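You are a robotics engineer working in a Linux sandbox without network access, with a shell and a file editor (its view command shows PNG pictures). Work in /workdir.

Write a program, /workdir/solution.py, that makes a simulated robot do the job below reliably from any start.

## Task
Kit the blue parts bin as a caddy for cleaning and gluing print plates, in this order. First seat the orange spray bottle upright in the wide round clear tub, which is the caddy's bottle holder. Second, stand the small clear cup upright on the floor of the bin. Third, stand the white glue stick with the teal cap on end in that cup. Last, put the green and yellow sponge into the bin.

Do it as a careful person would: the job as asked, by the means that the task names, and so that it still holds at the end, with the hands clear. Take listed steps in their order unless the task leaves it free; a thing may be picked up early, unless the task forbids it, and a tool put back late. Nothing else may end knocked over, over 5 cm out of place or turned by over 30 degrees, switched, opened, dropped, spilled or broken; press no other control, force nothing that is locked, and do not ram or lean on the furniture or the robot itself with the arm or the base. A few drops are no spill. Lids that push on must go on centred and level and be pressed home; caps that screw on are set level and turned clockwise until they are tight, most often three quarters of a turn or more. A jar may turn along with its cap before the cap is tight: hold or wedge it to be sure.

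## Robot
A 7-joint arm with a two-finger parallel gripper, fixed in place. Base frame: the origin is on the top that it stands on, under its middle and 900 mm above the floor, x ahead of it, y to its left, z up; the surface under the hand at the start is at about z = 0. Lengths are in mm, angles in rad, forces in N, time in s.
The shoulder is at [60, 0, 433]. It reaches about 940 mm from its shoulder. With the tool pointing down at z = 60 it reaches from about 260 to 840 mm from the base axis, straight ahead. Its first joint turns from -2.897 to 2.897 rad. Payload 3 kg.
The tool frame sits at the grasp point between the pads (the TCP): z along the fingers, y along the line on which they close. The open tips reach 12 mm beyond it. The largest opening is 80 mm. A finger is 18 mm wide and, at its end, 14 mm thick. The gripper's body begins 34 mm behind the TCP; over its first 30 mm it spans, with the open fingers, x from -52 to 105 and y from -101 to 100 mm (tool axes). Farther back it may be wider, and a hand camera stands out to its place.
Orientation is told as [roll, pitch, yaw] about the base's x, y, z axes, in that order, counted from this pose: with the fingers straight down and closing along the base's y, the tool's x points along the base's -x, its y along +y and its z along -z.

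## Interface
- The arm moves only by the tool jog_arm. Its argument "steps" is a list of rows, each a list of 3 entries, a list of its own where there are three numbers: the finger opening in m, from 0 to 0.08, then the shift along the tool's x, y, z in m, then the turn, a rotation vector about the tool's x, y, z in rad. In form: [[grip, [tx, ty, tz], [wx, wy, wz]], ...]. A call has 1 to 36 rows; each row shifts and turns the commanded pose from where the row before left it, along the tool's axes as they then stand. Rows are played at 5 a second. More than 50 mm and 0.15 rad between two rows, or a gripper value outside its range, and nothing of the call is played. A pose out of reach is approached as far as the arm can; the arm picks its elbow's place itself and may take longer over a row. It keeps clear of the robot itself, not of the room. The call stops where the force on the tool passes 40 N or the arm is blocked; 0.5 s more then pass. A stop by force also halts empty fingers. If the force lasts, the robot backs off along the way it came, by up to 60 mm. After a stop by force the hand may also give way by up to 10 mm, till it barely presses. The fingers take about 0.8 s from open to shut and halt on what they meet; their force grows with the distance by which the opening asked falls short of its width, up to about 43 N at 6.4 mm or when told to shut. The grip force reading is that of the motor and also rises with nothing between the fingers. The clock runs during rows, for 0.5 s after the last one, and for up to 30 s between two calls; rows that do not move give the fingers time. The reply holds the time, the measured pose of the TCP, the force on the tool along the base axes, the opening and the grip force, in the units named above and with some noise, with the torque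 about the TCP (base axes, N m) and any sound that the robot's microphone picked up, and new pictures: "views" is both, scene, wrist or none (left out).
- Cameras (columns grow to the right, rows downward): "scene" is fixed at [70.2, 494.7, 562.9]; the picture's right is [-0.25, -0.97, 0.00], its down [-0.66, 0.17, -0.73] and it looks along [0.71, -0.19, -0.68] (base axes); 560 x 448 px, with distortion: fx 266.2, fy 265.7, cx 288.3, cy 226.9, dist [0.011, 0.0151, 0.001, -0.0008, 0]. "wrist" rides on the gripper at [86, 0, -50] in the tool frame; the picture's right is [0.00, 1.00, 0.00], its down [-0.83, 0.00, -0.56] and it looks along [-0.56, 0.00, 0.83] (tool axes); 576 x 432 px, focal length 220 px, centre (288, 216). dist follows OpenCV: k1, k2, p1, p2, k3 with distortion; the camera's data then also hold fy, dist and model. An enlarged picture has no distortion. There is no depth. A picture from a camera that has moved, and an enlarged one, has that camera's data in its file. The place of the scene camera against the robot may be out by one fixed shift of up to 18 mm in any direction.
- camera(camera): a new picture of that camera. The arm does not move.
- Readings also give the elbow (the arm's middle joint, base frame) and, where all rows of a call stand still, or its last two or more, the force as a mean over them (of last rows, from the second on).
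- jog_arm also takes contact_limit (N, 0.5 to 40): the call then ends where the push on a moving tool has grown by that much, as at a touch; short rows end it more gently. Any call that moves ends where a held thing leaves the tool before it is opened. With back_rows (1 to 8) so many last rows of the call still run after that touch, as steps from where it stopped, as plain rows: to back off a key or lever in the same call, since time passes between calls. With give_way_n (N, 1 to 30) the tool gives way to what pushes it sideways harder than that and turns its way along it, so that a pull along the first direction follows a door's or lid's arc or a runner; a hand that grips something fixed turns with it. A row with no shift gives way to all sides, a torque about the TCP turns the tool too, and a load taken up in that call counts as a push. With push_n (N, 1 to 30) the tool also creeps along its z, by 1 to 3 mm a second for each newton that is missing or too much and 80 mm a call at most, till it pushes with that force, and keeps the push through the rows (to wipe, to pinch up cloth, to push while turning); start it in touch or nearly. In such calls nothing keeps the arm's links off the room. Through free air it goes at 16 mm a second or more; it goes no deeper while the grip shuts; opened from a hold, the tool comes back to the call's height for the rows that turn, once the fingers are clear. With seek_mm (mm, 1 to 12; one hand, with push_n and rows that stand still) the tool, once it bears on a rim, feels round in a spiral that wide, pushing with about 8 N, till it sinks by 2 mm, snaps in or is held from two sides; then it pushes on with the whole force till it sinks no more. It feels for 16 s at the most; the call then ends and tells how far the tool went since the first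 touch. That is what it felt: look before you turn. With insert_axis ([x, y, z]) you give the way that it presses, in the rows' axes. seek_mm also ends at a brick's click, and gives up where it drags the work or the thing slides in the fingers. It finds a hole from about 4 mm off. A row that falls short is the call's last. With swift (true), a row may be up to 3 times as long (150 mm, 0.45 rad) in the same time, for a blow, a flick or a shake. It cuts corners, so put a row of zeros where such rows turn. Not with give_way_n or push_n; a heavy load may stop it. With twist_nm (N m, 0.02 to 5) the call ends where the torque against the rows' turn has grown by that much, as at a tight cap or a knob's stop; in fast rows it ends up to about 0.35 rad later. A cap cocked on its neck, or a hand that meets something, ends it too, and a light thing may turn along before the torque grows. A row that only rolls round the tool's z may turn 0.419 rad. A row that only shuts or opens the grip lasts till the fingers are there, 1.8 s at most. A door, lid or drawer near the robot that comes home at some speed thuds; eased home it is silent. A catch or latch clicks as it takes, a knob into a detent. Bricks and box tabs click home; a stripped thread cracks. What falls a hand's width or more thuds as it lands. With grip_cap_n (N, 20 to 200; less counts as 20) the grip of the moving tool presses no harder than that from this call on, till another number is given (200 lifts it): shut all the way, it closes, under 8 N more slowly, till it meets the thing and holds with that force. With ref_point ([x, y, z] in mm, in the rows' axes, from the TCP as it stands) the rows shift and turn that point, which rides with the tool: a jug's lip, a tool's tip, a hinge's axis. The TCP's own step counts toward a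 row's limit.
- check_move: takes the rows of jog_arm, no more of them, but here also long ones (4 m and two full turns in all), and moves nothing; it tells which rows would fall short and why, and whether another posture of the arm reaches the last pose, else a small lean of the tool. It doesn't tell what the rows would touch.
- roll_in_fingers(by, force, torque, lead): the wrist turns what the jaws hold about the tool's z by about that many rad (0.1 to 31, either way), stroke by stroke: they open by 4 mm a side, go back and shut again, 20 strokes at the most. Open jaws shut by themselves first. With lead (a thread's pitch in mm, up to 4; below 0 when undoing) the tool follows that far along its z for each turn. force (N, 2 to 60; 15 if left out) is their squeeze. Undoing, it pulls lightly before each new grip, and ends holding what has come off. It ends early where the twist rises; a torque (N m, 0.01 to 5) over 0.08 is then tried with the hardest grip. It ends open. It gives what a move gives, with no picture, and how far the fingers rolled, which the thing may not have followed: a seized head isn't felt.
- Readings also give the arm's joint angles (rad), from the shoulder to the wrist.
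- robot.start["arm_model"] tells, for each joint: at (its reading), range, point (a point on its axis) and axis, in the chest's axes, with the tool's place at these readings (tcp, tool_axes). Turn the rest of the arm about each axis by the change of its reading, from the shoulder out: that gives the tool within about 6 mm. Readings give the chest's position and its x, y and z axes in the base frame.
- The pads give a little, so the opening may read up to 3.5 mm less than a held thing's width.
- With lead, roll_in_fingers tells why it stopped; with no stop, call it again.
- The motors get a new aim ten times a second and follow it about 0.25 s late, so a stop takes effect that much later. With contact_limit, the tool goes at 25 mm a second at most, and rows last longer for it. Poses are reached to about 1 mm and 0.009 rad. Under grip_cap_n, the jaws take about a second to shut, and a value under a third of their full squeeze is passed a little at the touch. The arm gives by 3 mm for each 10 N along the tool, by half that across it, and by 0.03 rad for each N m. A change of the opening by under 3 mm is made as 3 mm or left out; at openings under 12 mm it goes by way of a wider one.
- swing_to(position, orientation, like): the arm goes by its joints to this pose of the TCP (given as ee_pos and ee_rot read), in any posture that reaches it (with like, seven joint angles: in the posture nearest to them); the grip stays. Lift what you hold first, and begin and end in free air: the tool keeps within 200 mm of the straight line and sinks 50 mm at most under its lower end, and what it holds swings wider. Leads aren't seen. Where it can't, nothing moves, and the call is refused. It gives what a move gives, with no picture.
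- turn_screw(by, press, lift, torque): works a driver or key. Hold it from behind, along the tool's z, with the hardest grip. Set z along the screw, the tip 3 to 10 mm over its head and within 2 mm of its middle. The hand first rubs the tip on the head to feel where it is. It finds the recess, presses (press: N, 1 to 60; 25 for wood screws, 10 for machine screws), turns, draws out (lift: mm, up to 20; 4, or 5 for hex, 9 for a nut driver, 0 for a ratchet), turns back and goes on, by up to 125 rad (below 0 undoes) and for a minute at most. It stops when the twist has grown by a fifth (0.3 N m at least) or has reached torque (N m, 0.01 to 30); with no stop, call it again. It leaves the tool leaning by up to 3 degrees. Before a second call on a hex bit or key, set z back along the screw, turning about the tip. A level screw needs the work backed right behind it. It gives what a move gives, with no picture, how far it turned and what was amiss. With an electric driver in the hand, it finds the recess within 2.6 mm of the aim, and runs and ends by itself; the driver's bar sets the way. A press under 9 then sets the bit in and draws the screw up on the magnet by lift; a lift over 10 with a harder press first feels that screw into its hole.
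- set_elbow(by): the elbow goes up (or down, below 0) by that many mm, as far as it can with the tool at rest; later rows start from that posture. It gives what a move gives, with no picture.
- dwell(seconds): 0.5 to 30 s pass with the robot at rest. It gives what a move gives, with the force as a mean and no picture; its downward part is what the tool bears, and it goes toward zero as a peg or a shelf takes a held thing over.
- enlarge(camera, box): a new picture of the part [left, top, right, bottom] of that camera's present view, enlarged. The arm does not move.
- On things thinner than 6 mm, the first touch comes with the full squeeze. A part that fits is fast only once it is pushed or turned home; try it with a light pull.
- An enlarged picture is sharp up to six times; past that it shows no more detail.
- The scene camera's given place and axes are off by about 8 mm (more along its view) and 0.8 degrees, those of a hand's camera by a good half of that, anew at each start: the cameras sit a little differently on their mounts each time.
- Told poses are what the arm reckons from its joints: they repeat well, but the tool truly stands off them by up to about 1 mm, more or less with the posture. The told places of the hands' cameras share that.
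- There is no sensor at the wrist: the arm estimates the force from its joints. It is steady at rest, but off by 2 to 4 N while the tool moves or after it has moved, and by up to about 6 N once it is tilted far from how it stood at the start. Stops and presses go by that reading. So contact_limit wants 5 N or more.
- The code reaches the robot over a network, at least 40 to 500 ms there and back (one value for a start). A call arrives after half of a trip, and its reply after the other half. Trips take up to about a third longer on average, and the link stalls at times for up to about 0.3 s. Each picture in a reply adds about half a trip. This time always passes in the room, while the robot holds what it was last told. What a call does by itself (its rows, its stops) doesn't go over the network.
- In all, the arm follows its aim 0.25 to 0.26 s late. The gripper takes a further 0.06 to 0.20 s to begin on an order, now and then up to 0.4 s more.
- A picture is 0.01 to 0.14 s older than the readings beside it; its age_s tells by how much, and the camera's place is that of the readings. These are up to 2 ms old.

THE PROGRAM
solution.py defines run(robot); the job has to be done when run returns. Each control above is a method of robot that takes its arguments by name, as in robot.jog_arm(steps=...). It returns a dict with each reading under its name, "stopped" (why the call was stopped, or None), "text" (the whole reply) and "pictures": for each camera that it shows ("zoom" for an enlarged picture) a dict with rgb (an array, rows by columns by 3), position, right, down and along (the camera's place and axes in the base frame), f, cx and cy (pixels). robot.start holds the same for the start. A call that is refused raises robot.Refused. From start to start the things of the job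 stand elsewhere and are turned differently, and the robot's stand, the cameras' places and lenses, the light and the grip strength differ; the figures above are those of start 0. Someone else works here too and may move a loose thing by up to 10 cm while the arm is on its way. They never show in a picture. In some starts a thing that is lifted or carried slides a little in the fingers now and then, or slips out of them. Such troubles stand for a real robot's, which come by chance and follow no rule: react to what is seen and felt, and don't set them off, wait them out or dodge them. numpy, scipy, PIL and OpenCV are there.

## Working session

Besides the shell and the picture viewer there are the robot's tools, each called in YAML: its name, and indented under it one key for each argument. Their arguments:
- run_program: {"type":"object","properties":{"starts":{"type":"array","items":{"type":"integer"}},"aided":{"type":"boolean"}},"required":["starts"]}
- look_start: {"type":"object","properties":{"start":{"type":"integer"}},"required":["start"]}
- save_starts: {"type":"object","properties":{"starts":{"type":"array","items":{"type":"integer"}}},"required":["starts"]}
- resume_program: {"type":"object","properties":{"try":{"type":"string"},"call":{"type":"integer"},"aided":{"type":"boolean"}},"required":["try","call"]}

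Start 0 reads:
time: 0.0
ee_pos: [339.0, 355.7, 392.7]
ee_rot: [0.002, 0.0, 0.0]
force: [0.0, 0.0, 0.0]
ft_torque: [0.0, 0.0, 0.0]
width: 80.0
finger_force: 0.1
joint angles: [0.883, -0.239, 0.023, 2.442, 0.007, 0.939, 0.901]
elbow: [62.1, 4.8, 760.0]
chest position: [0.0, 0.0, 433.1]
chest axes: [[1.0, 0.0002, 0.0], [-0.0002, 1.0, 0.0], [0.0, 0.0, 1.0]]
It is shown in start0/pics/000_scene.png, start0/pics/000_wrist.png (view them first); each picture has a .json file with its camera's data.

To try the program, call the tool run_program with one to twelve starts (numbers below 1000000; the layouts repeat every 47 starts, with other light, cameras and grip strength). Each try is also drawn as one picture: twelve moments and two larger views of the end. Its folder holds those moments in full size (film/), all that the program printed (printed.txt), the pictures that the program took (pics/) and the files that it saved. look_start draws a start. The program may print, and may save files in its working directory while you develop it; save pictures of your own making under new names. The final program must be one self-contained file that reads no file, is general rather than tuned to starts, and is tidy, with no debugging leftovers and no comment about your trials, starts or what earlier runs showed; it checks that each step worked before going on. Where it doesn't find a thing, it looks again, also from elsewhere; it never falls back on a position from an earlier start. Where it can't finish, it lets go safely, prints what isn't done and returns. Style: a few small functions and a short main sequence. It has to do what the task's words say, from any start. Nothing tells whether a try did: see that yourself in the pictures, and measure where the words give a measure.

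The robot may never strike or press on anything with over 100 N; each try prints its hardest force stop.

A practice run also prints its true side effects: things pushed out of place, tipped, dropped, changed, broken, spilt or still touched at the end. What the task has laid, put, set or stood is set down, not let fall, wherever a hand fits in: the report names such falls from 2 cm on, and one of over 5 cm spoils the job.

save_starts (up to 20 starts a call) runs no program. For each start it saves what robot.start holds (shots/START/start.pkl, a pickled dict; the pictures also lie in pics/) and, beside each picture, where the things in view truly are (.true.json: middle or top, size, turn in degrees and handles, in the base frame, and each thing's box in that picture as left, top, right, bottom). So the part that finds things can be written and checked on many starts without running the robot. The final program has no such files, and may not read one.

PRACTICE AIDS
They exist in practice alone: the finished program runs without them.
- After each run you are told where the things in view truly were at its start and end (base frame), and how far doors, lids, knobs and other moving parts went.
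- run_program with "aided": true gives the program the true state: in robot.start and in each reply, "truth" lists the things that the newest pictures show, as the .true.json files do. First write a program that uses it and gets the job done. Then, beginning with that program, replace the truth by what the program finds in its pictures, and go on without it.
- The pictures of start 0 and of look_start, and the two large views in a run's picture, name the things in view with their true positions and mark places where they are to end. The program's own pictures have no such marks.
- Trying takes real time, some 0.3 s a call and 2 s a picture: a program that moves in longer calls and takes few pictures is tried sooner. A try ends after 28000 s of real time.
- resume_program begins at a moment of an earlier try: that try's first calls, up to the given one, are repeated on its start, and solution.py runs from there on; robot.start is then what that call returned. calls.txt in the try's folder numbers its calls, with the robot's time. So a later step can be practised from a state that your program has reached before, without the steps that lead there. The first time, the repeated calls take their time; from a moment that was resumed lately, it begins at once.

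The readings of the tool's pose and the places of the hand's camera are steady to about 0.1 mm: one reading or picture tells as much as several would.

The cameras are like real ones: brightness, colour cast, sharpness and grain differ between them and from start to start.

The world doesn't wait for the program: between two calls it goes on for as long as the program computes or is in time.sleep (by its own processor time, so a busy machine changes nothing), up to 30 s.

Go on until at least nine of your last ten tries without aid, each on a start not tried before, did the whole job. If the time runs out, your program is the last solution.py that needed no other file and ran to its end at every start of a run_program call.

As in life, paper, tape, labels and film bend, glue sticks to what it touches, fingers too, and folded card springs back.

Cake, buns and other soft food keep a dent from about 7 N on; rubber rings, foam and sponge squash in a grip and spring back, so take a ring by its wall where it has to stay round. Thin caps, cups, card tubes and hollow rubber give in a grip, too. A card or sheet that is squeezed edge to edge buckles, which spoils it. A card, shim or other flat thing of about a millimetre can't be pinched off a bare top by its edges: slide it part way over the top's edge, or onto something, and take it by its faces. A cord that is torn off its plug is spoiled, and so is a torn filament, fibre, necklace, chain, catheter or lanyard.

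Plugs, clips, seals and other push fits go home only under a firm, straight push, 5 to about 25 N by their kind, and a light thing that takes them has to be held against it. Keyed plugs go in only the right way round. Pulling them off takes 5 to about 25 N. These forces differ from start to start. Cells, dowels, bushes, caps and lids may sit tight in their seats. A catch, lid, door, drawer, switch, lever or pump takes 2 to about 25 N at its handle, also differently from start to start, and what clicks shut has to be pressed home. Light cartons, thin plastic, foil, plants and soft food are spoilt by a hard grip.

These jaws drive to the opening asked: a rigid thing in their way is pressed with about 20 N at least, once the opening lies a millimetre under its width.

```bash
cd /workdir; ls -laR . | head -50; cat start0/pics/*.json; nproc; free -g; python3 -c "import cv2, scipy, numpy; print(cv2.__version__, scipy.__version__, numpy.__version__)"; pip list 2>/dev/null
```

```text
.:
total 16
drwxr-xr-x  4 agent agent 4096 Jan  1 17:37 .
drwxr-xr-x 22 root  root  4096 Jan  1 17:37 ..
drwxr-xr-x  2 agent agent 4096 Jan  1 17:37 pics
drwxr-xr-x  3 agent agent 4096 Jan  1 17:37 start0

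./pics:
total 8
drwxr-xr-x 2 agent agent 4096 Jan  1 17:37 .
drwxr-xr-x 4 agent agent 4096 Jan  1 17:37 ..

./start0:
total 12
drwxr-xr-x 3 agent agent 4096 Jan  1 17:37 .
drwxr-xr-x 4 agent agent 4096 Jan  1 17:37 ..
drwxr-xr-x 2 agent agent 4096 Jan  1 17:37 pics

./start0/pics:
total 756
drwxr-xr-x 2 agent agent   4096 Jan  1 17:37 .
drwxr-xr-x 3 agent agent   4096 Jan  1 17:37 ..
-rw-r--r-- 1 agent agent    269 Jan  1  1970 000_scene.json
-rw-r--r-- 1 agent agent 425871 Jan  1  1970 000_scene.png
-rw-r--r-- 1 agent agent    193 Jan  1  1970 000_wrist.json
-rw-r--r-- 1 agent agent 329233 Jan  1  1970 000_wrist.png
{"position": [70.2, 494.7, 562.9], "right": [-0.2539, -0.9672, 0.0], "down": [-0.6585, 0.1728, -0.7325], "along": [0.7085, -0.186, -0.6808], "f": 266.2, "cx": 288.3, "cy": 226.9, "fy": 265.7, "dist": [0.011, 0.0151, 0.001, -0.0008, 0], "model": "radial", "age_s": 0.07}{"position": [251.7, 356.1, 442.6], "right": [-0.0001, 1.0, 0.0019], "down": [0.8262, -0.0009, 0.5633], "along": [0.5633, 0.0016, -0.8262], "f": 220.4, "cx": 288.0, "cy": 216.0, "age_s": 0.088}2
               total        used        free      shared  buff/cache   available
Mem:               3           0           3           0           0           3
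Swap:              0           0           0
4.12.0 1.16.1 2.3.5
```

View /workdir/start0/pics/000_scene.png

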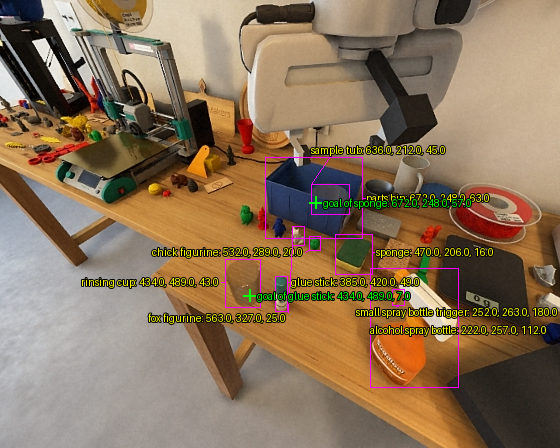

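View /workdir/start0/pics/000_wrist.png

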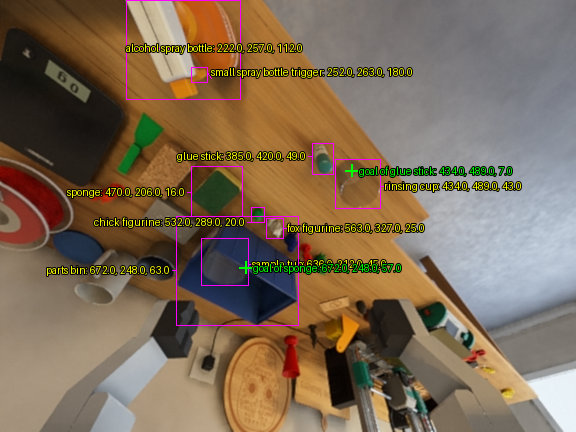

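save_starts:
  starts: [0,1,2,3,4,5,6,7,8,9,10,11,12,13,14,15,16,17,18,19]

```text
shots/0: start.pkl, pics/000_scene.true.json, pics/000_wrist.true.json
shots/1: start.pkl, pics/000_scene.true.json, pics/000_wrist.true.json
shots/2: start.pkl, pics/000_scene.true.json, pics/000_wrist.true.json
shots/3: start.pkl, pics/000_scene.true.json, pics/000_wrist.true.json
shots/4: start.pkl, pics/000_scene.true.json, pics/000_wrist.true.json
shots/5: start.pkl, pics/000_scene.true.json, pics/000_wrist.true.json
shots/6: start.pkl, pics/000_scene.true.json, pics/000_wrist.true.json
shots/7: start.pkl, pics/000_scene.true.json, pics/000_wrist.true.json
shots/8: start.pkl, pics/000_scene.true.json, pics/000_wrist.true.json
shots/9: start.pkl, pics/000_scene.true.json, pics/000_wrist.true.json
shots/10: start.pkl, pics/000_scene.true.json, pics/000_wrist.true.json
shots/11: start.pkl, pics/000_scene.true.json, pics/000_wrist.true.json
shots/12: start.pkl, pics/000_scene.true.json, pics/000_wrist.true.json
shots/13: start.pkl, pics/000_scene.true.json, pics/000_wrist.true.json
shots/14: start.pkl, pics/000_scene.true.json, pics/000_wrist.true.json
shots/15: start.pkl, pics/000_scene.true.json, pics/000_wrist.true.json
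shots/16: start.pkl, pics/000_scene.true.json, pics/000_wrist.true.json
shots/17: start.pkl, pics/000_scene.true.json, pics/000_wrist.true.json
shots/18: start.pkl, pics/000_scene.true.json, pics/000_wrist.true.json
shots/19: start.pkl, pics/000_scene.true.json, pics/000_wrist.true.json
```

```bash
cd /workdir; ls -R shots | head -30; cat shots/0/pics/*.true.json; pip list 2>/dev/null; python3 --version; which gcc g++
```

```text
shots:
0
1
10
11
12
13
14
15
16
17
18
19
2
3
4
5
6
7
8
9

shots/0:
pics
start.pkl

shots/0/pics:
000_scene.json
000_scene.png
000_scene.true.json
{"time_s": 0.0, "things": [{"name": "alcohol spray bottle", "centre": [222.0, 257.0, 112.0], "size": [99.0, 52.0, 225.0], "yaw": -167.0, "tilt": 0, "foot_top_z": [0.0, 225.0], "box": [370, 268, 458, 387]}, {"name": "sample tub", "centre": [636.0, 212.0, 45.0], "size": [110.0, 110.0, 82.0], "yaw": -135.0, "tilt": 0, "foot_top_z": [4.0, 86.0], "box": [311, 184, 349, 214]}, {"name": "rinsing cup", "centre": [434.0, 489.0, 43.0], "size": [72.0, 70.0, 85.0], "yaw": 53.0, "tilt": 0, "foot_top_z": [0.0, 85.0], "box": [225, 259, 260, 307]}, {"name": "glue stick", "centre": [385.0, 420.0, 49.0], "size": [25.0, 24.0, 97.0], "yaw": -83.0, "tilt": 0, "foot_top_z": [0.0, 97.0], "box": [275, 276, 287, 311]}, {"name": "sponge", "centre": [470.0, 206.0, 16.0], "corners": [[523.0, 193.0, 3.0], [462.0, 259.0, 17.0], [418.0, 218.0, 3.0], [479.0, 153.0, 3.0]], "top_z": 32.0, "box": [335, 234, 372, 274]}, {"name": "parts bin", "centre": [672.0, 248.0, 63.0], "size": [150.0, 235.0, 125.0], "yaw": -45.0, "tilt": 0, "foot_top_z": [0.0, 125.0], "handles": [[591.0, 167.0, 65.0]], "box": [265, 157, 362, 238]}, {"name": "small spray bottle trigger", "centre": [252.0, 263.0, 180.0], "handles": [[258.0, 265.0, 175.0]], "moves": "turns",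 "axis": [-0.23, 0.97, 0.0], "pivot": [248.0, 263.0, 203.0], "now": -0.0, "shut_open": [0.0, 20.0], "box": [392, 289, 404, 305]}, {"name": "chick figurine", "centre": [532.0, 289.0, 20.0], "size": [31.0, 38.0, 39.0], "yaw": -105.0, "tilt": 0, "foot_top_z": [0.0, 39.0], "box": [309, 236, 320, 250]}, {"name": "fox figurine", "centre": [563.0, 327.0, 25.0], "size": [35.0, 41.0, 50.0], "yaw": -145.0, "tilt": 0, "foot_top_z": [0.0, 50.0], "box": [292, 226, 304, 245]}]}{"time_s": 0.0, "things": [{"name": "alcohol spray bottle", "centre": [222.0, 257.0, 112.0], "size": [99.0, 52.0, 225.0], "yaw": -167.0, "tilt": 0, "foot_top_z": [0.0, 225.0], "box": [126, 0, 240, 99]}, {"name": "sample tub", "centre": [636.0, 212.0, 45.0], "size": [110.0, 110.0, 82.0], "yaw": -135.0, "tilt": 0, "foot_top_z": [4.0, 86.0], "box": [201, 238, 248, 285]}, {"name": "rinsing cup", "centre": [434.0, 489.0, 43.0], "size": [72.0, 70.0, 85.0], "yaw": 53.0, "tilt": 0, "foot_top_z": [0.0, 85.0], "box": [335, 159, 380, 208]}, {"name": "glue stick", "centre": [385.0, 420.0, 49.0], "size": [25.0, 24.0, 97.0], "yaw": -83.0, "tilt": 0, "foot_top_z": [0.0, 97.0], "box": [312, 143, 333, 174]}, {"name": "sponge", "centre": [470.0, 206.0, 16.0], "corners": [[523.0, 193.0, 3.0], [462.0, 259.0, 17.0], [418.0, 218.0, 3.0], [479.0, 153.0, 3.0]], "top_z": 32.0, "box": [191, 166, 242, 216]}, {"name": "parts bin", "centre": [672.0, 248.0, 63.0], "size": [150.0, 235.0, 125.0], "yaw": -45.0, "tilt": 0, "foot_top_z": [0.0, 125.0], "handles": [[591.0, 167.0, 65.0]], "box": [176, 216, 298, 325]}, {"name": "small spray bottle trigger", "centre": [252.0, 263.0, 180.0], "handles": [[258.0, 265.0, 175.0]], "moves": "turns", "axis": [-0.23, 0.97, 0.0], "pivot": [248.0, 263.0, 203.0], "now": -0.0, "shut_open": [0.0, 20.0], "box": [191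, 67, 207, 82]}, {"name": "chick figurine", "centre": [532.0, 289.0, 20.0], "size": [31.0, 38.0, 39.0], "yaw": -105.0, "tilt": 0, "foot_top_z": [0.0, 39.0], "box": [251, 207, 264, 222]}, {"name": "fox figurine", "centre": [563.0, 327.0, 25.0], "size": [35.0, 41.0, 50.0], "yaw": -145.0, "tilt": 0, "foot_top_z": [0.0, 50.0], "box": [266, 218, 283, 238]}]}Python 3.13.15which: no gcc in (/usr/local/sbin:/usr/local/bin:/usr/sbin:/usr/bin:/sbin:/bin)
which: no g++ in (/usr/local/sbin:/usr/local/bin:/usr/sbin:/usr/bin:/sbin:/bin)
```

save_starts:
  starts: [20,21,22,23,24,25,26,27,28,29,30,31,32,33,34,35,36,37,38,39]

```text
shots/20: start.pkl, pics/000_scene.true.json, pics/000_wrist.true.json
shots/21: start.pkl, pics/000_scene.true.json, pics/000_wrist.true.json
shots/22: start.pkl, pics/000_scene.true.json, pics/000_wrist.true.json
shots/23: start.pkl, pics/000_scene.true.json, pics/000_wrist.true.json
shots/24: start.pkl, pics/000_scene.true.json, pics/000_wrist.true.json
shots/25: start.pkl, pics/000_scene.true.json, pics/000_wrist.true.json
shots/26: start.pkl, pics/000_scene.true.json, pics/000_wrist.true.json
shots/27: start.pkl, pics/000_scene.true.json, pics/000_wrist.true.json
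shots/28: start.pkl, pics/000_scene.true.json, pics/000_wrist.true.json
shots/29: start.pkl, pics/000_scene.true.json, pics/000_wrist.true.json
shots/30: start.pkl, pics/000_scene.true.json, pics/000_wrist.true.json
shots/31: start.pkl, pics/000_scene.true.json, pics/000_wrist.true.json
shots/32: start.pkl, pics/000_scene.true.json, pics/000_wrist.true.json
shots/33: start.pkl, pics/000_scene.true.json, pics/000_wrist.true.json
shots/34: start.pkl, pics/000_scene.true.json, pics/000_wrist.true.json
shots/35: start.pkl, pics/000_scene.true.json, pics/000_wrist.true.json
shots/36: start.pkl, pics/000_scene.true.json, pics/000_wrist.true.json
shots/37: start.pkl, pics/000_scene.true.json, pics/000_wrist.true.json
shots/38: start.pkl, pics/000_scene.true.json, pics/000_wrist.true.json
shots/39: start.pkl, pics/000_scene.true.json, pics/000_wrist.true.json
```

save_starts:
  starts: [40,41,42,43,44,45,46]

```text
shots/40: start.pkl, pics/000_scene.true.json, pics/000_wrist.true.json
shots/41: start.pkl, pics/000_scene.true.json, pics/000_wrist.true.json
shots/42: start.pkl, pics/000_scene.true.json, pics/000_wrist.true.json
shots/43: start.pkl, pics/000_scene.true.json, pics/000_wrist.true.json
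shots/44: start.pkl, pics/000_scene.true.json, pics/000_wrist.true.json
shots/45: start.pkl, pics/000_scene.true.json, pics/000_wrist.true.json
shots/46: start.pkl, pics/000_scene.true.json, pics/000_wrist.true.json
```

```bash
cd /workdir; cat > dump.py <<'E'
import json,pickle,sys,glob,os
import numpy as np
for s in sorted(int(os.path.basename(p)) for p in glob.glob('shots/*')):
    st=pickle.load(open(f'shots/{s}/start.pkl','rb'))
    T={}
    for c in ('scene','wrist'):
        for t in json.load(open(f'shots/{s}/pics/000_{c}.true.json'))['things']: T[t['name']]=t
    print(s,'ee',st['ee_pos'],st['ee_rot'],'cam',st['pictures']['scene']['position'])
    for n,t in T.items():
        if 'trigger' in n: continue
        print('    ',n,t['centre'],t.get('size'),t.get('yaw'),t.get('tilt'),t.get('foot_top_z'))
E
python3 dump.py | head -150; python3 -c "
import pickle
st=pickle.load(open('shots/0/start.pkl','rb'))
for k,v in st.items():
    if k=='pictures':
        for c in v: print(c,{a:(b if a!='rgb' else b.shape) for a,b in v[c].items()})
    else: print(k,v)
"
```

```text
0 ee [339.0, 355.7, 392.7] [0.002, 0.0, 0.0] cam [ 70.2 494.7 562.9]
     alcohol spray bottle [222.0, 257.0, 112.0] [99.0, 52.0, 225.0] -167.0 0 [0.0, 225.0]
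     sample tub [636.0, 212.0, 45.0] [110.0, 110.0, 82.0] -135.0 0 [4.0, 86.0]
     rinsing cup [434.0, 489.0, 43.0] [72.0, 70.0, 85.0] 53.0 0 [0.0, 85.0]
     glue stick [385.0, 420.0, 49.0] [25.0, 24.0, 97.0] -83.0 0 [0.0, 97.0]
     sponge [470.0, 206.0, 16.0] None None None None
     parts bin [672.0, 248.0, 63.0] [150.0, 235.0, 125.0] -45.0 0 [0.0, 125.0]
     chick figurine [532.0, 289.0, 20.0] [31.0, 38.0, 39.0] -105.0 0 [0.0, 39.0]
     fox figurine [563.0, 327.0, 25.0] [35.0, 41.0, 50.0] -145.0 0 [0.0, 50.0]
1 ee [136.2, 351.5, 430.0] [-0.002, 0.0, 0.0] cam [ 67.2 633.  567.2]
     alcohol spray bottle [243.0, 316.0, 112.0] [99.0, 52.0, 225.0] -142.0 0 [0.0, 225.0]
     sample tub [672.0, 248.0, 45.0] [110.0, 110.0, 82.0] -135.0 0 [4.0, 86.0]
     rinsing cup [558.0, 600.0, 43.0] [72.0, 70.0, 85.0] -7.0 0 [0.0, 85.0]
     glue stick [267.0, 80.0, 49.0] [25.0, 24.0, 97.0] -42.0 0 [0.0, 97.0]
     sponge [478.0, 282.0, 16.0] None None None None
     parts bin [707.0, 283.0, 63.0] [150.0, 235.0, 125.0] -45.0 0 [0.0, 125.0]
2 ee [452.7, 136.4, 413.9] [0.0, 0.002, 0.0] cam [238.8 489.5 563.6]
     alcohol spray bottle [403.0, 471.0, 112.0] [99.0, 52.0, 225.0] -150.0 0 [0.0, 225.0]
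     sample tub [778.0, 354.0, 45.0] [110.0, 110.0, 82.0] -135.0 0 [4.0, 86.0]
     rinsing cup [596.0, 572.0, 43.0] [72.0, 70.0, 85.0] 45.0 0 [0.0, 85.0]
stopped None
text time: 0.0
ee_pos: [339.0, 355.7, 392.7]
ee_rot: [0.002, 0.0, 0.0]
force: [0.0, 0.0, 0.0]
ft_torque: [0.0, 0.0, 0.0]
width: 80.0
finger_force: 0.1
joint angles: [0.883, -0.239, 0.023, 2.442, 0.007, 0.939, 0.901]
elbow: [62.1, 4.8, 760.0]
chest position: [0.0, 0.0, 433.1]
chest axes: [[1.0, 0.0002, 0.0], [-0.0002, 1.0, 0.0], [0.0, 0.0, 1.0]]
time 0.0
ee_pos [339.0, 355.7, 392.7]
ee_rot [0.002, 0.0, 0.0]
force [0.0, 0.0, 0.0]
ft_torque [0.0, 0.0, 0.0]
width 80.0
finger_force 0.1
joint angles [0.883, -0.239, 0.023, 2.442, 0.007, 0.939, 0.901]
elbow [62.1, 4.8, 760.0]
chest position [0.0, 0.0, 433.1]
chest axes [[1.0, 0.0002, 0.0], [-0.0002, 1.0, 0.0], [0.0, 0.0, 1.0]]
scene {'position': array([ 70.2, 494.7, 562.9]), 'right': array([-0.2539, -0.9672,  0.    ]), 'down': array([-0.6585,  0.1728, -0.7325]), 'along': array([ 0.7085, -0.186 , -0.6808]), 'f': 266.2, 'cx': 288.3, 'cy': 226.9, 'fy': 265.7, 'dist': array([ 0.011 ,  0.0151,  0.001 , -0.0008,  0.    ]), 'model': 'radial', 'age_s': 0.07, 'rgb': (448, 560, 3)}
wrist {'position': array([251.7, 356.1, 442.6]), 'right': array([-1.0e-04,  1.0e+00,  1.9e-03]), 'down': array([ 0.8262, -0.0009,  0.5633]), 'along': array([ 0.5633,  0.0016, -0.8262]), 'f': 220.4, 'cx': 288.0, 'cy': 216.0, 'age_s': 0.088, 'rgb': (432, 576, 3)}
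arm_model {'at': [0.88261, -0.23963, 0.02199, 2.44154, 0.00663, 0.93829, 0.89989], 'range': [[-2.86234, 2.86234], [-1.72788, 1.72788], [-2.86234, 2.86234], [0.10472, 3.03687], [-2.86234, 2.86234], [-0.57596, 3.12414], [-3.64774, 2.07694]], 'point': [[60.0, 0.0, 0.0], [60.0, 0.0, 0.0], [12.4, -57.9, 307.0], [61.8, 5.1, 326.6], [284.4, 286.5, 166.6], [284.4, 286.5, 166.6], [339.1, 355.5, 59.7]], 'axis': [[0.0, 0.0, 1.0], [-0.7724, 0.6352, 0.0], [-0.1508, -0.1833, 0.9714], [-0.7858, 0.6185, -0.0052], [0.5018, 0.6325, -0.5901], [-0.7834, 0.6215, 0.0001], [0.0007, 0.0011, -1.0]], 'slides': [False, False, False, False, False, False, False], 'tcp': [339.2, 355.6, -40.3], 'tool_axes': [[-1.0, -0.0002, -0.0007], [-0.0002, 1.0, 0.0011], [0.0007, 0.0011, -1.0]]}Traceback (most recent call last):
  File "/workdir/dump.py", line 11, in <module>
    print('    ',n,t['centre'],t.get('size'),t.get('yaw'),t.get('tilt'),t.get('foot_top_z'))
                   ~^^^^^^^^^^
KeyError: 'centre'
```

```bash
cd /workdir; cat > dump.py <<'E'
import json,pickle,sys,glob,os
import numpy as np
short={'alcohol spray bottle':'B','sample tub':'T','rinsing cup':'C','glue stick':'G','sponge':'S','parts bin':'BIN'}
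keys=set()
for s in sorted(int(os.path.basename(p)) for p in glob.glob('shots/*')):
    st=pickle.load(open(f'shots/{s}/start.pkl','rb'))
    T={}
    for c in ('scene','wrist'):
        for t in json.load(open(f'shots/{s}/pics/000_{c}.true.json'))['things']:
            if 'centre' in t: T[t['name']]=t
            else: keys.add(json.dumps(t)[:200])
    o=f"{s} ee{[int(v) for v in st['ee_pos']]} "
    for n,k in short.items():
        t=T.get(n)
        if t: o+=f" {k}({t['centre'][0]:.0f},{t['centre'][1]:.0f}"+(f"|{t['yaw']:.0f}" if k in('B','BIN') else '')+(f" tilt{t['tilt']}" if t.get('tilt') else '')+')'
        else: o+=f' {k}?'
    if 'sample tub' in T and 'parts bin' in T:
        b=T['parts bin'];a=np.radians(b['yaw']);d=np.array(T['sample tub']['centre'][:2])-b['centre'][:2]
        o+=f" rel({d@[np.cos(a),np.sin(a)]:.0f},{d@[-np.sin(a),np.cos(a)]:.0f})"
    print(o,[n.split()[0] for n in T if n not in short and 'trigger' not in n])
for k in list(keys)[:10]: print(k)
E
python3 dump.py
```

```text
0 ee[339, 355, 392]  B(222,257|-167) T(636,212) C(434,489) G(385,420) S(470,206) BIN(672,248|-45) rel(-0,-51) ['chick', 'fox']
1 ee[136, 351, 430]  B(243,316|-142) T(672,248) C(558,600) G(267,80) S(478,282) BIN(707,283|-45) rel(-0,-49) []
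2 ee[452, 136, 413]  B(403,471|-150) T(778,354) C(596,572) G(351,179) S(586,390) BIN(813,389|-45) rel(-0,-49) ['kitchen', 'kitchen', 'plastic', 'squirrel', 'cracked', 'sanding', 'toy']
3 ee[194, -444, 394]  B(347,-392|131) T(283,-707) C(580,-523) G(108,-275) S(303,-515) BIN(318,-742|-135) rel(-0,-49) ['sanding', 'plastic', 'squirrel', 'printed', 'kitchen', 'kitchen', 'chick']
4 ee[344, 249, 400]  B(210,233|18) T(636,212) C(631,520) G(523,161) S(469,242) BIN(672,248|-45) rel(-0,-51) ['sanding', 'chick', 'plastic']
5 ee[385, -200, 432]  B(638,69|-169) T(700,-300) C(902,70) G(271,-71) S(587,-125) BIN(750,-300|-90) rel(-0,-50) ['sanding', 'plastic', 'squirrel', 'kitchen', 'kitchen']
6 ee[252, -327, 337]  B(351,45|-70) T(550,-300) C(698,7) G(272,-77) S(438,-150) BIN(600,-300|-90) rel(-0,-50) ['squirrel', 'plastic', 'sanding', 'kitchen', 'printed', 'filament', 'scrap', 'plastic', 'print']
7 ee[441, 220, 355]  B(463,55|22) T(650,-300) C(644,-42) G(299,-19) S(522,-212) BIN(700,-300|-90) rel(-0,-50) []
8 ee[438, -35, 416]  B(420,341|164) T(636,212) C(539,442) G(300,306) S(488,205) BIN(672,248|-45) rel(-0,-51) ['filament', 'squirrel', 'kitchen', 'plastic', 'sanding', 'printed', 'kitchen']
9 ee[483, 89, 391]  B(540,428|8) T(636,212) C(485,546) G(271,216) S(433,262) BIN(672,248|-45) rel(-0,-51) ['filament', 'printed', 'sanding', 'squirrel', 'plastic', 'scrap', 'print']
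10 ee[396, 279, 396]  B(279,188|-112) T(636,212) C(488,515) G(233,245) S(437,255) BIN(672,248|-45) rel(-0,-51) ['chick', 'sanding', 'fox', 'penguin']
11 ee[483, 42, 445]  B(604,57|-26) T(700,-300) C(917,-57) G(268,-116) S(469,-99) BIN(750,-300|-90) rel(-0,-50) []
12 ee[546, 106, 379]  B(515,-1|59) T(600,-300) C(645,35) G(305,-19) S(490,-200) BIN(650,-300|-90) rel(-0,-50) []
13 ee[446, 18, 420]  B(388,315|-135) T(636,212) C(397,438) G(391,220) S(488,205) BIN(672,248|-45) rel(-0,-51) ['filament', 'squirrel', 'sanding', 'plastic', 'printed', 'kitchen']
14 ee[254, -326, 359]  B(739,60|-126) T(600,-300) C(535,-41) G(268,26) S(401,-80) BIN(650,-300|-90) rel(-0,-50) ['squirrel', 'kitchen', 'plastic', 'sanding', 'kitchen', 'filament', 'printed', 'plastic']
15 ee[425, -234, 436]  B(448,-440|26) T(283,-707) C(588,-672) G(237,-190) S(276,-559) BIN(318,-742|-135) rel(-0,-49) []
16 ee[457, 290, 410]  B(284,241|-144) T(707,283) C(665,568) G(311,170) S(559,276) BIN(742,318|-45) rel(-0,-49) ['sanding', 'chick', 'plastic', 'fox', 'printed']
17 ee[484, 32, 386]  B(641,100|27) T(750,-250) C(916,82) G(385,62) S(446,-29) BIN(800,-250|-90) rel(-0,-50) ['sanding', 'plastic']
18 ee[354, 331, 367]  B(487,386|9) T(672,248) C(520,558) G(275,124) S(361,287) BIN(707,283|-45) rel(-0,-49) ['sanding', 'chick', 'fox', 'plastic']
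19 ee[404, -30, 434]  B(335,251|-176) T(672,247) C(506,413) G(399,457) S(523,240) BIN(707,283|-45) rel(1,-50) ['filament', 'kitchen', 'squirrel', 'kitchen', 'plastic', 'toy', 'cracked']
20 ee[297, 445, 344]  B(409,363|38) T(707,283) C(422,524) G(269,199) S(562,247) BIN(742,318|-45) rel(-0,-49) []
21 ee[362, -199, 444]  B(765,-52|31) T(700,-300) C(921,-35) G(297,-130) S(590,-200) BIN(750,-300|-90) rel(-0,-50) ['plastic', 'kitchen', 'kitchen', 'sanding']
22 ee[435, 273, 396]  B(486,391|42) T(636,212) C(430,277) G(272,331) S(327,194) BIN(672,247|-45) rel(-1,-50) ['chick', 'fox', 'sanding', 'penguin', 'printed', 'gnome']
23 ee[225, 394, 377]  B(277,322|29) T(672,248) C(601,617) G(305,421) S(431,299) BIN(707,283|-45) rel(-0,-49) []
24 ee[446, -190, 432]  B(461,-383|79) T(283,-707) C(686,-597) G(208,-211) S(310,-523) BIN(318,-742|-135) rel(-0,-49) []
25 ee[467, 206, 421]  B(497,404|109) T(636,212) C(629,534) G(275,199) S(433,249) BIN(672,248|-45) rel(-0,-51) ['sanding', 'chick', 'printed', 'fox', 'filament']
26 ee[191, 478, 409]  B(404,313|-20) T(636,212) C(629,592) G(335,223) S(488,205) BIN(672,247|-45) rel(-1,-50) []
27 ee[477, 57, 341]  B(313,329|62) T(778,354) C(515,388) G(321,229) S(629,347) BIN(813,389|-45) rel(-0,-49) ['kitchen', 'kitchen', 'cracked', 'toy', 'squirrel', 'plastic', 'dryer']
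28 ee[458, 159, 357]  B(266,138|-103) T(636,212) C(490,449) G(358,423) S(397,346) BIN(672,248|-45) rel(-0,-51) ['sanding', 'printed', 'chick', 'plastic', 'squirrel', 'fox', 'scrap', 'print']
29 ee[442, 271, 426]  B(479,422|141) T(778,354) C(501,537) G(260,236) S(600,353) BIN(813,389|-45) rel(-0,-49) ['sanding', 'plastic', 'kitchen']
30 ee[64, 429, 364]  B(597,698|178) T(778,354) C(462,434) G(282,158) S(595,393) BIN(813,389|-45) rel(-0,-49) []
31 ee[294, 319, 422]  B(290,399|-122) T(636,212) C(382,324) G(236,315) S(488,205) BIN(672,248|-45) rel(-0,-51) []
32 ee[429, 191, 370]  B(302,274|165) T(601,177) C(467,554) G(404,236) S(453,170) BIN(636,212|-45) rel(-0,-49) ['chick', 'sanding', 'fox', 'printed', 'penguin', 'plastic', 'gnome', 'squirrel']
33 ee[395, 286, 371]  B(297,178|-90) T(636,212) C(525,414) G(314,373) S(432,254) BIN(672,248|-45) rel(-0,-51) ['chick', 'fox', 'sanding', 'penguin', 'plastic', 'printed', 'gnome']
34 ee[245, 291, 372]  B(396,415|-123) T(672,248) C(619,504) G(323,354) S(440,316) BIN(707,283|-45) rel(-0,-49) ['sanding']
35 ee[106, 500, 426]  B(478,465|-87) T(707,283) C(698,586) G(317,163) S(559,276) BIN(742,318|-45) rel(-0,-49) []
36 ee[538, 49, 363]  B(428,490|-151) T(672,248) C(599,567) G(479,396) S(308,233) BIN(707,283|-45) rel(-0,-49) ['filament', 'squirrel', 'printed', 'sanding', 'scrap', 'plastic', 'plastic', 'print']
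37 ee[361, 259, 383]  B(524,-18|30) T(650,-300) C(902,50) G(265,1) S(540,-200) BIN(700,-300|-90) rel(-0,-50) []
38 ee[431, 222, 445]  B(294,56|152) T(600,-300) C(644,44) G(270,-53) S(440,-42) BIN(650,-300|-90) rel(-0,-50) []
39 ee[261, 439, 365]  B(381,468|-70) T(636,212) C(528,569) G(227,317) S(349,275) BIN(672,247|-45) rel(-1,-50) []
40 ee[425, -7, 437]  B(439,425|-57) T(636,212) C(532,495) G(453,298) S(488,205) BIN(672,248|-45) rel(-0,-51) ['filament', 'squirrel', 'plastic', 'sanding', 'kitchen', 'printed']
41 ee[418, 251, 443]  B(407,17|-112) T(650,-300) C(891,-89) G(310,12) S(540,-200) BIN(700,-300|-90) rel(-0,-50) []
42 ee[463, -54, 360]  B(559,512|-133) T(672,248) C(610,656) G(508,385) S(474,267) BIN(707,283|-45) rel(-0,-49) ['squirrel', 'kitchen', 'filament', 'plastic', 'toy', 'kitchen', 'sanding', 'cracked']
43 ee[484, 85, 381]  B(194,297|-51) T(672,248) C(513,610) G(317,211) S(523,241) BIN(707,283|-45) rel(-0,-49) ['squirrel', 'sanding', 'filament', 'printed', 'plastic', 'kitchen', 'scrap', 'print', 'kitchen']
44 ee[176, 393, 436]  B(289,370|-77) T(636,212) C(495,587) G(436,289) S(488,205) BIN(672,248|-45) rel(-0,-51) []
45 ee[507, 235, 355]  B(435,515|0) T(601,177) C(455,354) G(412,187) S(296,339) BIN(636,212|-45) rel(-0,-49) ['chick', 'fox', 'penguin', 'gnome', 'printed', 'sanding', 'owl', 'scrap']
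46 ee[263, 333, 423]  B(455,539|-105) T(672,248) C(641,540) G(382,371) S(484,267) BIN(707,283|-45) rel(-0,-49) []
{"name": "sample bin", "top": [813.0, 389.0, 4.0], "size": [136.0, 221.0], "yaw": -45.0}
{"name": "sample bin", "top": [636.0, 212.0, 4.0], "size": [136.0, 221.0], "yaw": -45.0}
{"name": "sample bin", "top": [672.0, 247.0, 4.0], "size": [136.0, 221.0], "yaw": -45.0}
{"name": "sample bin", "top": [600.0, -300.0, 4.0], "size": [136.0, 221.0], "yaw": -90.0}
{"name": "sample bin", "top": [707.0, 283.0, 4.0], "size": [136.0, 221.0], "yaw": -45.0}
{"name": "sample bin", "top": [318.0, -742.0, 4.0], "size": [136.0, 221.0], "yaw": -135.0}
{"name": "sample bin", "top": [750.0, -300.0, 4.0], "size": [136.0, 221.0], "yaw": -90.0}
{"name": "sample bin", "top": [700.0, -300.0, 4.0], "size": [136.0, 221.0], "yaw": -90.0}
{"name": "sample bin", "top": [672.0, 248.0, 4.0], "size": [136.0, 221.0], "yaw": -45.0}
{"name": "sample bin", "top": [650.0, -300.0, 4.0], "size": [136.0, 221.0], "yaw": -90.0}
```

```bash
cd /workdir; mkdir -p v; cat > mont.py <<'E'
import sys,cv2,numpy as np
def mont(ims,cols,out,scale=1,labels=None):
    h=max(i.shape[0] for i in ims);w=max(i.shape[1] for i in ims)
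    rows=(len(ims)+cols-1)//cols
    M=np.zeros((rows*h,cols*w,3),np.uint8)
    for k,i in enumerate(ims):
        i=i.copy()
        if labels: cv2.putText(i,str(labels[k]),(4,18),0,0.6,(0,255,255),2)
        M[k//cols*h:k//cols*h+i.shape[0],k%cols*w:k%cols*w+i.shape[1]]=i
    if scale!=1: M=cv2.resize(M,None,fx=scale,fy=scale,interpolation=cv2.INTER_AREA if scale<1 else cv2.INTER_CUBIC)
    cv2.imwrite(out,M)
if __name__=='__main__':
    out,cols,scale=sys.argv[1],int(sys.argv[2]),float(sys.argv[3])
    mont([cv2.imread(p) for p in sys.argv[4:]],cols,out,scale,[p.replace('/pics','')[-22:] for p in sys.argv[4:]])
E
python3 mont.py v/a.png 3 1 shots/{1,2,3,4,5,6,7,8,9}/pics/000_scene.png;python3 mont.py v/b.png 3 1 shots/{1,2,3,4,5,6,7,8,9}/pics/000_wrist.png
```

```text
(no output)
```

View /workdir/v/a.png

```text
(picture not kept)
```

View /workdir/v/b.png

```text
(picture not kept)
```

```bash
cd /workdir; mkdir -p dev; cat > dev/base.py <<'E'
import numpy as np, cv2, pickle, time
from scipy.spatial.transform import Rotation as Rot
DOWN=np.diag([-1.,1,-1])
def frame(rpy): return Rot.from_euler('xyz',rpy).as_matrix()@DOWN
def rpy(R): return Rot.from_matrix(R@DOWN).as_euler('xyz')
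def rz(a): return Rot.from_euler('z',a).as_matrix()
def ry(a): return Rot.from_euler('y',a).as_matrix()
def rx(a): return Rot.from_euler('x',a).as_matrix()
class Arm:
    def __init__(s,robot):
        s.r=robot; s.last=robot.start; s.grip=robot.start['width']; s.shots=[]
    @property
    def p(s): return np.array(s.last['ee_pos'],float)
    @property
    def R(s): return frame(s.last['ee_rot'])
    def rows(s,p,R,step=40,turn=0.12):
        p0,R0=s.p,s.R
        w=Rot.from_matrix(R0.T@R).as_rotvec()
        n=max(1,int(np.ceil(max(np.linalg.norm(p-p0)/step,np.linalg.norm(w)/turn))))
        out=[]
        for k in range(n):
            Rk=R0@Rot.from_rotvec(w*k/n).as_matrix()
            out.append([s.grip/1000,list(Rk.T@(p-p0)/n/1000),list(w/n)])
        return out
    def go(s,p,R=None,step=40,turn=0.12,**k):
        rows=s.rows(np.array(p,float),s.R if R is None else R,step,turn)
        for i in range(0,len(rows),36):
            s.last=s.r.jog_arm(steps=rows[i:i+36],**k)
            if s.last['stopped']: print('STOP',s.last['stopped']); break
        return s.last
    def hand(s,w,n=1,**k):
        s.grip=w; s.last=s.r.jog_arm(steps=[[w/1000,[0,0,0],[0,0,0]]]*n,**k); return s.last
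    def swing(s,p,R,like=None):
        k={} if like is None else dict(like=[float(v) for v in like])
        s.last=s.r.swing_to(position=[float(v) for v in p],orientation=[float(v) for v in rpy(R)],**k); return s.last
    def snap(s,cam='wrist',box=None,tag=''):
        r=s.r.camera(camera=cam) if box is None else s.r.enlarge(camera=cam,box=[int(v) for v in box])
        pic=list(r['pictures'].values())[0]
        s.shots.append(dict(tag=tag,pic=pic,p=s.p,R=s.R,truth=r.get('truth'),width=s.last['width']))
        return pic
    def save(s): pickle.dump(s.shots,open('shots.pkl','wb'))
def project(pic,P):
    d=np.asarray(P,float)-pic['position']
    z=d@pic['along']
    return np.stack([pic['cx']+pic['f']*(d@pic['right'])/z,pic['cy']+pic.get('fy',pic['f'])*(d@pic['down'])/z],-1)
def truth(r,name):
    return next(t for t in r['truth'] if t['name']==name)
E
cat > dev/e1.py <<'E'
def zoom_on(a,P,size,cam='wrist',tag=''):
    pic=a.snap(cam,tag=tag)
    u,v=project(pic,P); d=np.linalg.norm(np.array(P)-pic['position']); h=size/2*pic['f']/d
    box=[max(0,u-h*4/3),max(0,v-h),min(pic['rgb'].shape[1],u+h*4/3),min(pic['rgb'].shape[0],v+h)]
    a.snap(cam,box,tag=tag+'z')
def run(robot):
    a=Arm(robot)
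    print(robot.start['truth'])
    T={t['name']:t for t in robot.start['truth']}
    b=np.array(T['parts bin']['centre'])
    r=robot.check_move(steps=[[0.08,[-0.6,0,0],[0,0,0]]]); print(r['text'])
    a.go(a.p+[0,0,30]); print(a.last['text']); print({k:v for k,v in a.last.items() if k not in('text','pictures')})
    # camera straight down over bin
    for nm,P,h,size in [('bin',b,330,330),('cup',np.array(T['rinsing cup']['centre']),300,140),('glue',np.array(T['glue stick']['centre']),300,140),('sponge',np.array(T['sponge']['centre']),300,140),('bottle',np.array(T['alcohol spray bottle']['centre']),400,260)]:
        az=np.arctan2(P[1],P[0]-60)
        R=rz(az)@ry(np.radians(25))@DOWN
        cam=np.array([P[0],P[1],h+50])-rz(az)@[50,0,0]
        a.go(cam-R@[86,0,-50],R); print(nm,a.p,cam-R@[86,0,-50],a.last['time'])
        zoom_on(a,P,size,tag=nm)
    for nm,P,size in [('bin',b,300),('cup',np.array(T['rinsing cup']['centre']),140),('glue',np.array(T['glue stick']['centre']),140),('sponge',np.array(T['sponge']['centre']),140),('bottle',np.array(T['alcohol spray bottle']['centre']),280)]:
        zoom_on(a,P,size,'scene',tag='s'+nm)
    a.save()
E
cat dev/base.py dev/e1.py > solution.py
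```

```text
(no output)
```

run_program:
  starts: [0]
  aided: true

```text
start 0: the program ran to its end; ended at 14 s after 27 calls; force stops 0; side effects: none; picture: runs/004_start0/film.png
truly, at the start (base frame, mm): alcohol spray bottle middle [222.0, 257.0, 112.0], turned -167.0 degrees; sample tub middle [636.0, 212.0, 45.0], turned -135.0 degrees; rinsing cup middle [434.0, 489.0, 43.0], turned 53.0 degrees; glue stick middle [385.0, 420.0, 49.0], turned -83.0 degrees; sponge middle [470.0, 206.0, 16.0]; parts bin middle [672.0, 248.0, 63.0], turned -45.0 degrees; small spray bottle trigger middle [252.0, 263.0, 180.0], turned to -0.0 degrees (shut 0.0, open 20.0); chick figurine middle [532.0, 289.0, 20.0], turned -105.0 degrees; fox figurine middle [563.0, 327.0, 25.0], turned -145.0 degrees
truly, at the end (base frame, mm): alcohol spray bottle middle [222.0, 257.0, 112.0], turned -167.0 degrees; sample tub middle [636.0, 212.0, 45.0], turned -135.0 degrees; rinsing cup middle [434.0, 489.0, 43.0], turned 53.0 degrees; glue stick middle [385.0, 420.0, 49.0], turned -83.0 degrees; sponge middle [470.0, 206.0, 16.0]; parts bin middle [672.0, 248.0, 63.0], turned -45.0 degrees; small spray bottle trigger middle [252.0, 263.0, 180.0], turned to -0.0 degrees (shut 0.0, open 20.0); sanding block middle [424.0, 113.0, 15.0], turned -47.0 degrees; plastic scraper middle [380.0, 62.0, 6.0], turned -135.0 degrees
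truly, parts that move: small spray bottle trigger turns from 0 (shut) to 20 (open) degrees: -0 at the start, -0 to -0 on the way, -0 at the end
.0, 50.0]}]
would fall short: row 1 (row 1: the arm is stretched; short by 176.0 mm and 0.0 rad; no clear posture reaches the last pose from here)
time: 0.9
ee_pos: [339.1, 355.8, 423.0]
ee_rot: [0.002, -0.002, 0.0]
force: [0.9, 0.2, -0.5]
ft_torque: [-0.09, 0.18, -0.07]
width: 80.0
finger_force: 0.1
joint angles: [0.878, -0.278, 0.026, 2.396, 0.009, 1.021, 0.899]
elbow: [53.9, -4.1, 759.8]
joints allow a turn about the tool's z of: [1.222, -4.712]
chest position: [0.0, 0.0, 433.1]
chest axes: [[1.0, 0.0, 0.0], [0.0, 1.0, 0.0], [0.0, 0.0, 1.0]]
{'stopped': None, 'time': 0.9, 'ee_pos': [339.1, 355.8, 423.0], 'ee_rot': [0.002, -0.002, 0.0], 'force': [0.9, 0.2, -0.5], 'ft_torque': [-0.09, 0.18, -0.07], 'width': 80.0, 'finger_force': 0.1, 'joint angles': [0.878, -0.278, 0.026, 2.396, 0.009, 1.021, 0.899], 'elbow': [53.9, -4.1, 759.8], "joints allow a turn about the tool's z of": [1.222, -4.712], 'chest position': [0.0, 0.0, 433.1], 'chest axes': [[1.0, 0.0, 0.0], [0.0, 1.0, 0.0], [0.0, 0.0, 1.0]], 'truth': [{'name': 'alcohol spray bottle', 'centre': [222.0, 257.0, 112.0], 'size': [99.0, 52.0, 225.0], 'yaw': -167.0, 'tilt': 0, 'foot_top_z': [0.0, 225.0]}, {'name': 'sample tub', 'centre': [636.0, 212.0, 45.0], 'size': [110.0, 110.0, 82.0], 'yaw': -135.0, 'tilt': 0, 'foot_top_z': [4.0, 86.0]}, {'name': 'rinsing cup', 'centre': [434.0, 489.0, 43.0], 'size': [72.0, 70.0, 85.0], 'yaw': 53.0, 'tilt': 0, 'foot_top_z': [0.0, 85.0]}, {'name': 'glue stick', 'centre': [385.0, 420.0, 49.0], 'size': [25.0, 24.0, 97.0], 'yaw': -83.0, 'tilt': 0, 'foot_top_z': [0.0, 97.0]}, {'name': 'sponge', 'centre': [470.0, 206.0, 16.0], 'corners': [[523.0, 193.0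, 3.0], [462.0, 259.0, 17.0], [418.0, 218.0, 3.0], [479.0, 153.0, 3.0]], 'top_z': 32.0}, {'name': 'parts bin', 'centre': [672.0, 248.0, 63.0], 'size': [150.0, 235.0, 125.0], 'yaw': -45.0, 'tilt': 0, 'foot_top_z': [0.0, 125.0], 'handles': [[591.0, 167.0, 65.0]]}, {'name': 'small spray bottle trigger', 'centre': [252.0, 263.0, 180.0], 'handles': [[258.0, 265.0, 175.0]], 'moves': 'turns', 'axis': [-0.23, 0.97, 0.0], 'pivot': [248.0, 263.0, 203.0], 'now': -0.0, 'shut_open': [0.0, 20.0]}]}
bin [678.3 250.9 297.6] [678.31292518 250.55817883 298.33944014] 3.5
cup [438.2 494.8 268.1] [438.13809146 494.41049927 268.33944014] 6.1
glue [389.4 424.8 268.1] [389.16855875 425.38706054 268.33944014] 7.6
sponge [477.  210.1 269.2] [476.08649182 209.05809101 268.33944014] 10.4
bottle [225.9 262.5 367.8] [225.63226062 262.76229    368.33944014] 12.7
```

```bash
cd /workdir; ls -R runs/004_start0 | head -70; cat runs/004_start0/calls.txt | cut -c1-200 | head -12; cd runs/004_start0/pics; python3 -c "
import cv2,glob
for p in sorted(glob.glob('*.png')): print(p,cv2.imread(p).shape)"
```

```text
runs/004_start0:
calls.txt
film
film.png
pics
printed.txt
shots.pkl
solution.py

runs/004_start0/film:
00_0s.png
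01_6s.png
02_6s.png
03_13s.png
04_13s.png
05_13s.png
06_13s.png
07_14s.png
08_14s.png
09_14s.png
10_14s.png
11_14s.png

runs/004_start0/pics:
000_scene.json
000_scene.png
000_wrist.json
000_wrist.png
004_wrist.json
004_wrist.png
005_zoom.json
005_zoom.png
008_wrist.json
008_wrist.png
009_zoom.json
009_zoom.png
011_wrist.json
011_wrist.png
012_zoom.json
012_zoom.png
014_wrist.json
014_wrist.png
015_zoom.json
015_zoom.png
018_wrist.json
018_wrist.png
019_zoom.json
019_zoom.png
020_scene.json
020_scene.png
021_zoom.json
021_zoom.png
022_scene.json
022_scene.png
023_zoom.json
023_zoom.png
024_scene.json
024_scene.png
025_zoom.json
025_zoom.png
026_scene.json
026_scene.png
027_zoom.json
027_zoom.png
028_scene.json
028_scene.png
029_zoom.json
029_zoom.png
1 0.1 s check_move
2 0.9 s jog_arm
3 3.5 s jog_arm
4 3.5 s camera
5 3.7 s enlarge
6 6.1 s jog_arm
7 6.2 s camera
8 6.3 s enlarge
9 7.6 s jog_arm
10 7.7 s camera
11 7.8 s enlarge
12 10.4 s jog_arm
000_scene.png (448, 560, 3)
000_wrist.png (432, 576, 3)
004_wrist.png (432, 576, 3)
005_zoom.png (432, 576, 3)
008_wrist.png (432, 576, 3)
009_zoom.png (432, 576, 3)
011_wrist.png (432, 576, 3)
012_zoom.png (432, 576, 3)
014_wrist.png (432, 576, 3)
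015_zoom.png (432, 576, 3)
018_wrist.png (432, 576, 3)
019_zoom.png (432, 576, 3)
020_scene.png (448, 560, 3)
021_zoom.png (445, 560, 3)
022_scene.png (448, 560, 3)
023_zoom.png (445, 560, 3)
024_scene.png (448, 560, 3)
025_zoom.png (445, 560, 3)
026_scene.png (448, 560, 3)
027_zoom.png (445, 560, 3)
028_scene.png (448, 560, 3)
029_zoom.png (445, 560, 3)
```

```bash
cd /workdir; python3 mont.py v/a.png 3 1 runs/004_start0/pics/{005,009,012,015,019,021,023,025,029}_zoom.png; cat runs/004_start0/pics/005_zoom.json
```

```text
{"position": [624.7, 229.7, 379.0], "right": [-0.3771, 0.9261, -0.0009], "down": [0.9143, 0.3724, 0.159], "along": [0.1476, 0.0591, -0.9873], "f": 419.5, "cx": 289.9, "cy": 217.0, "age_s": 0.09}
```

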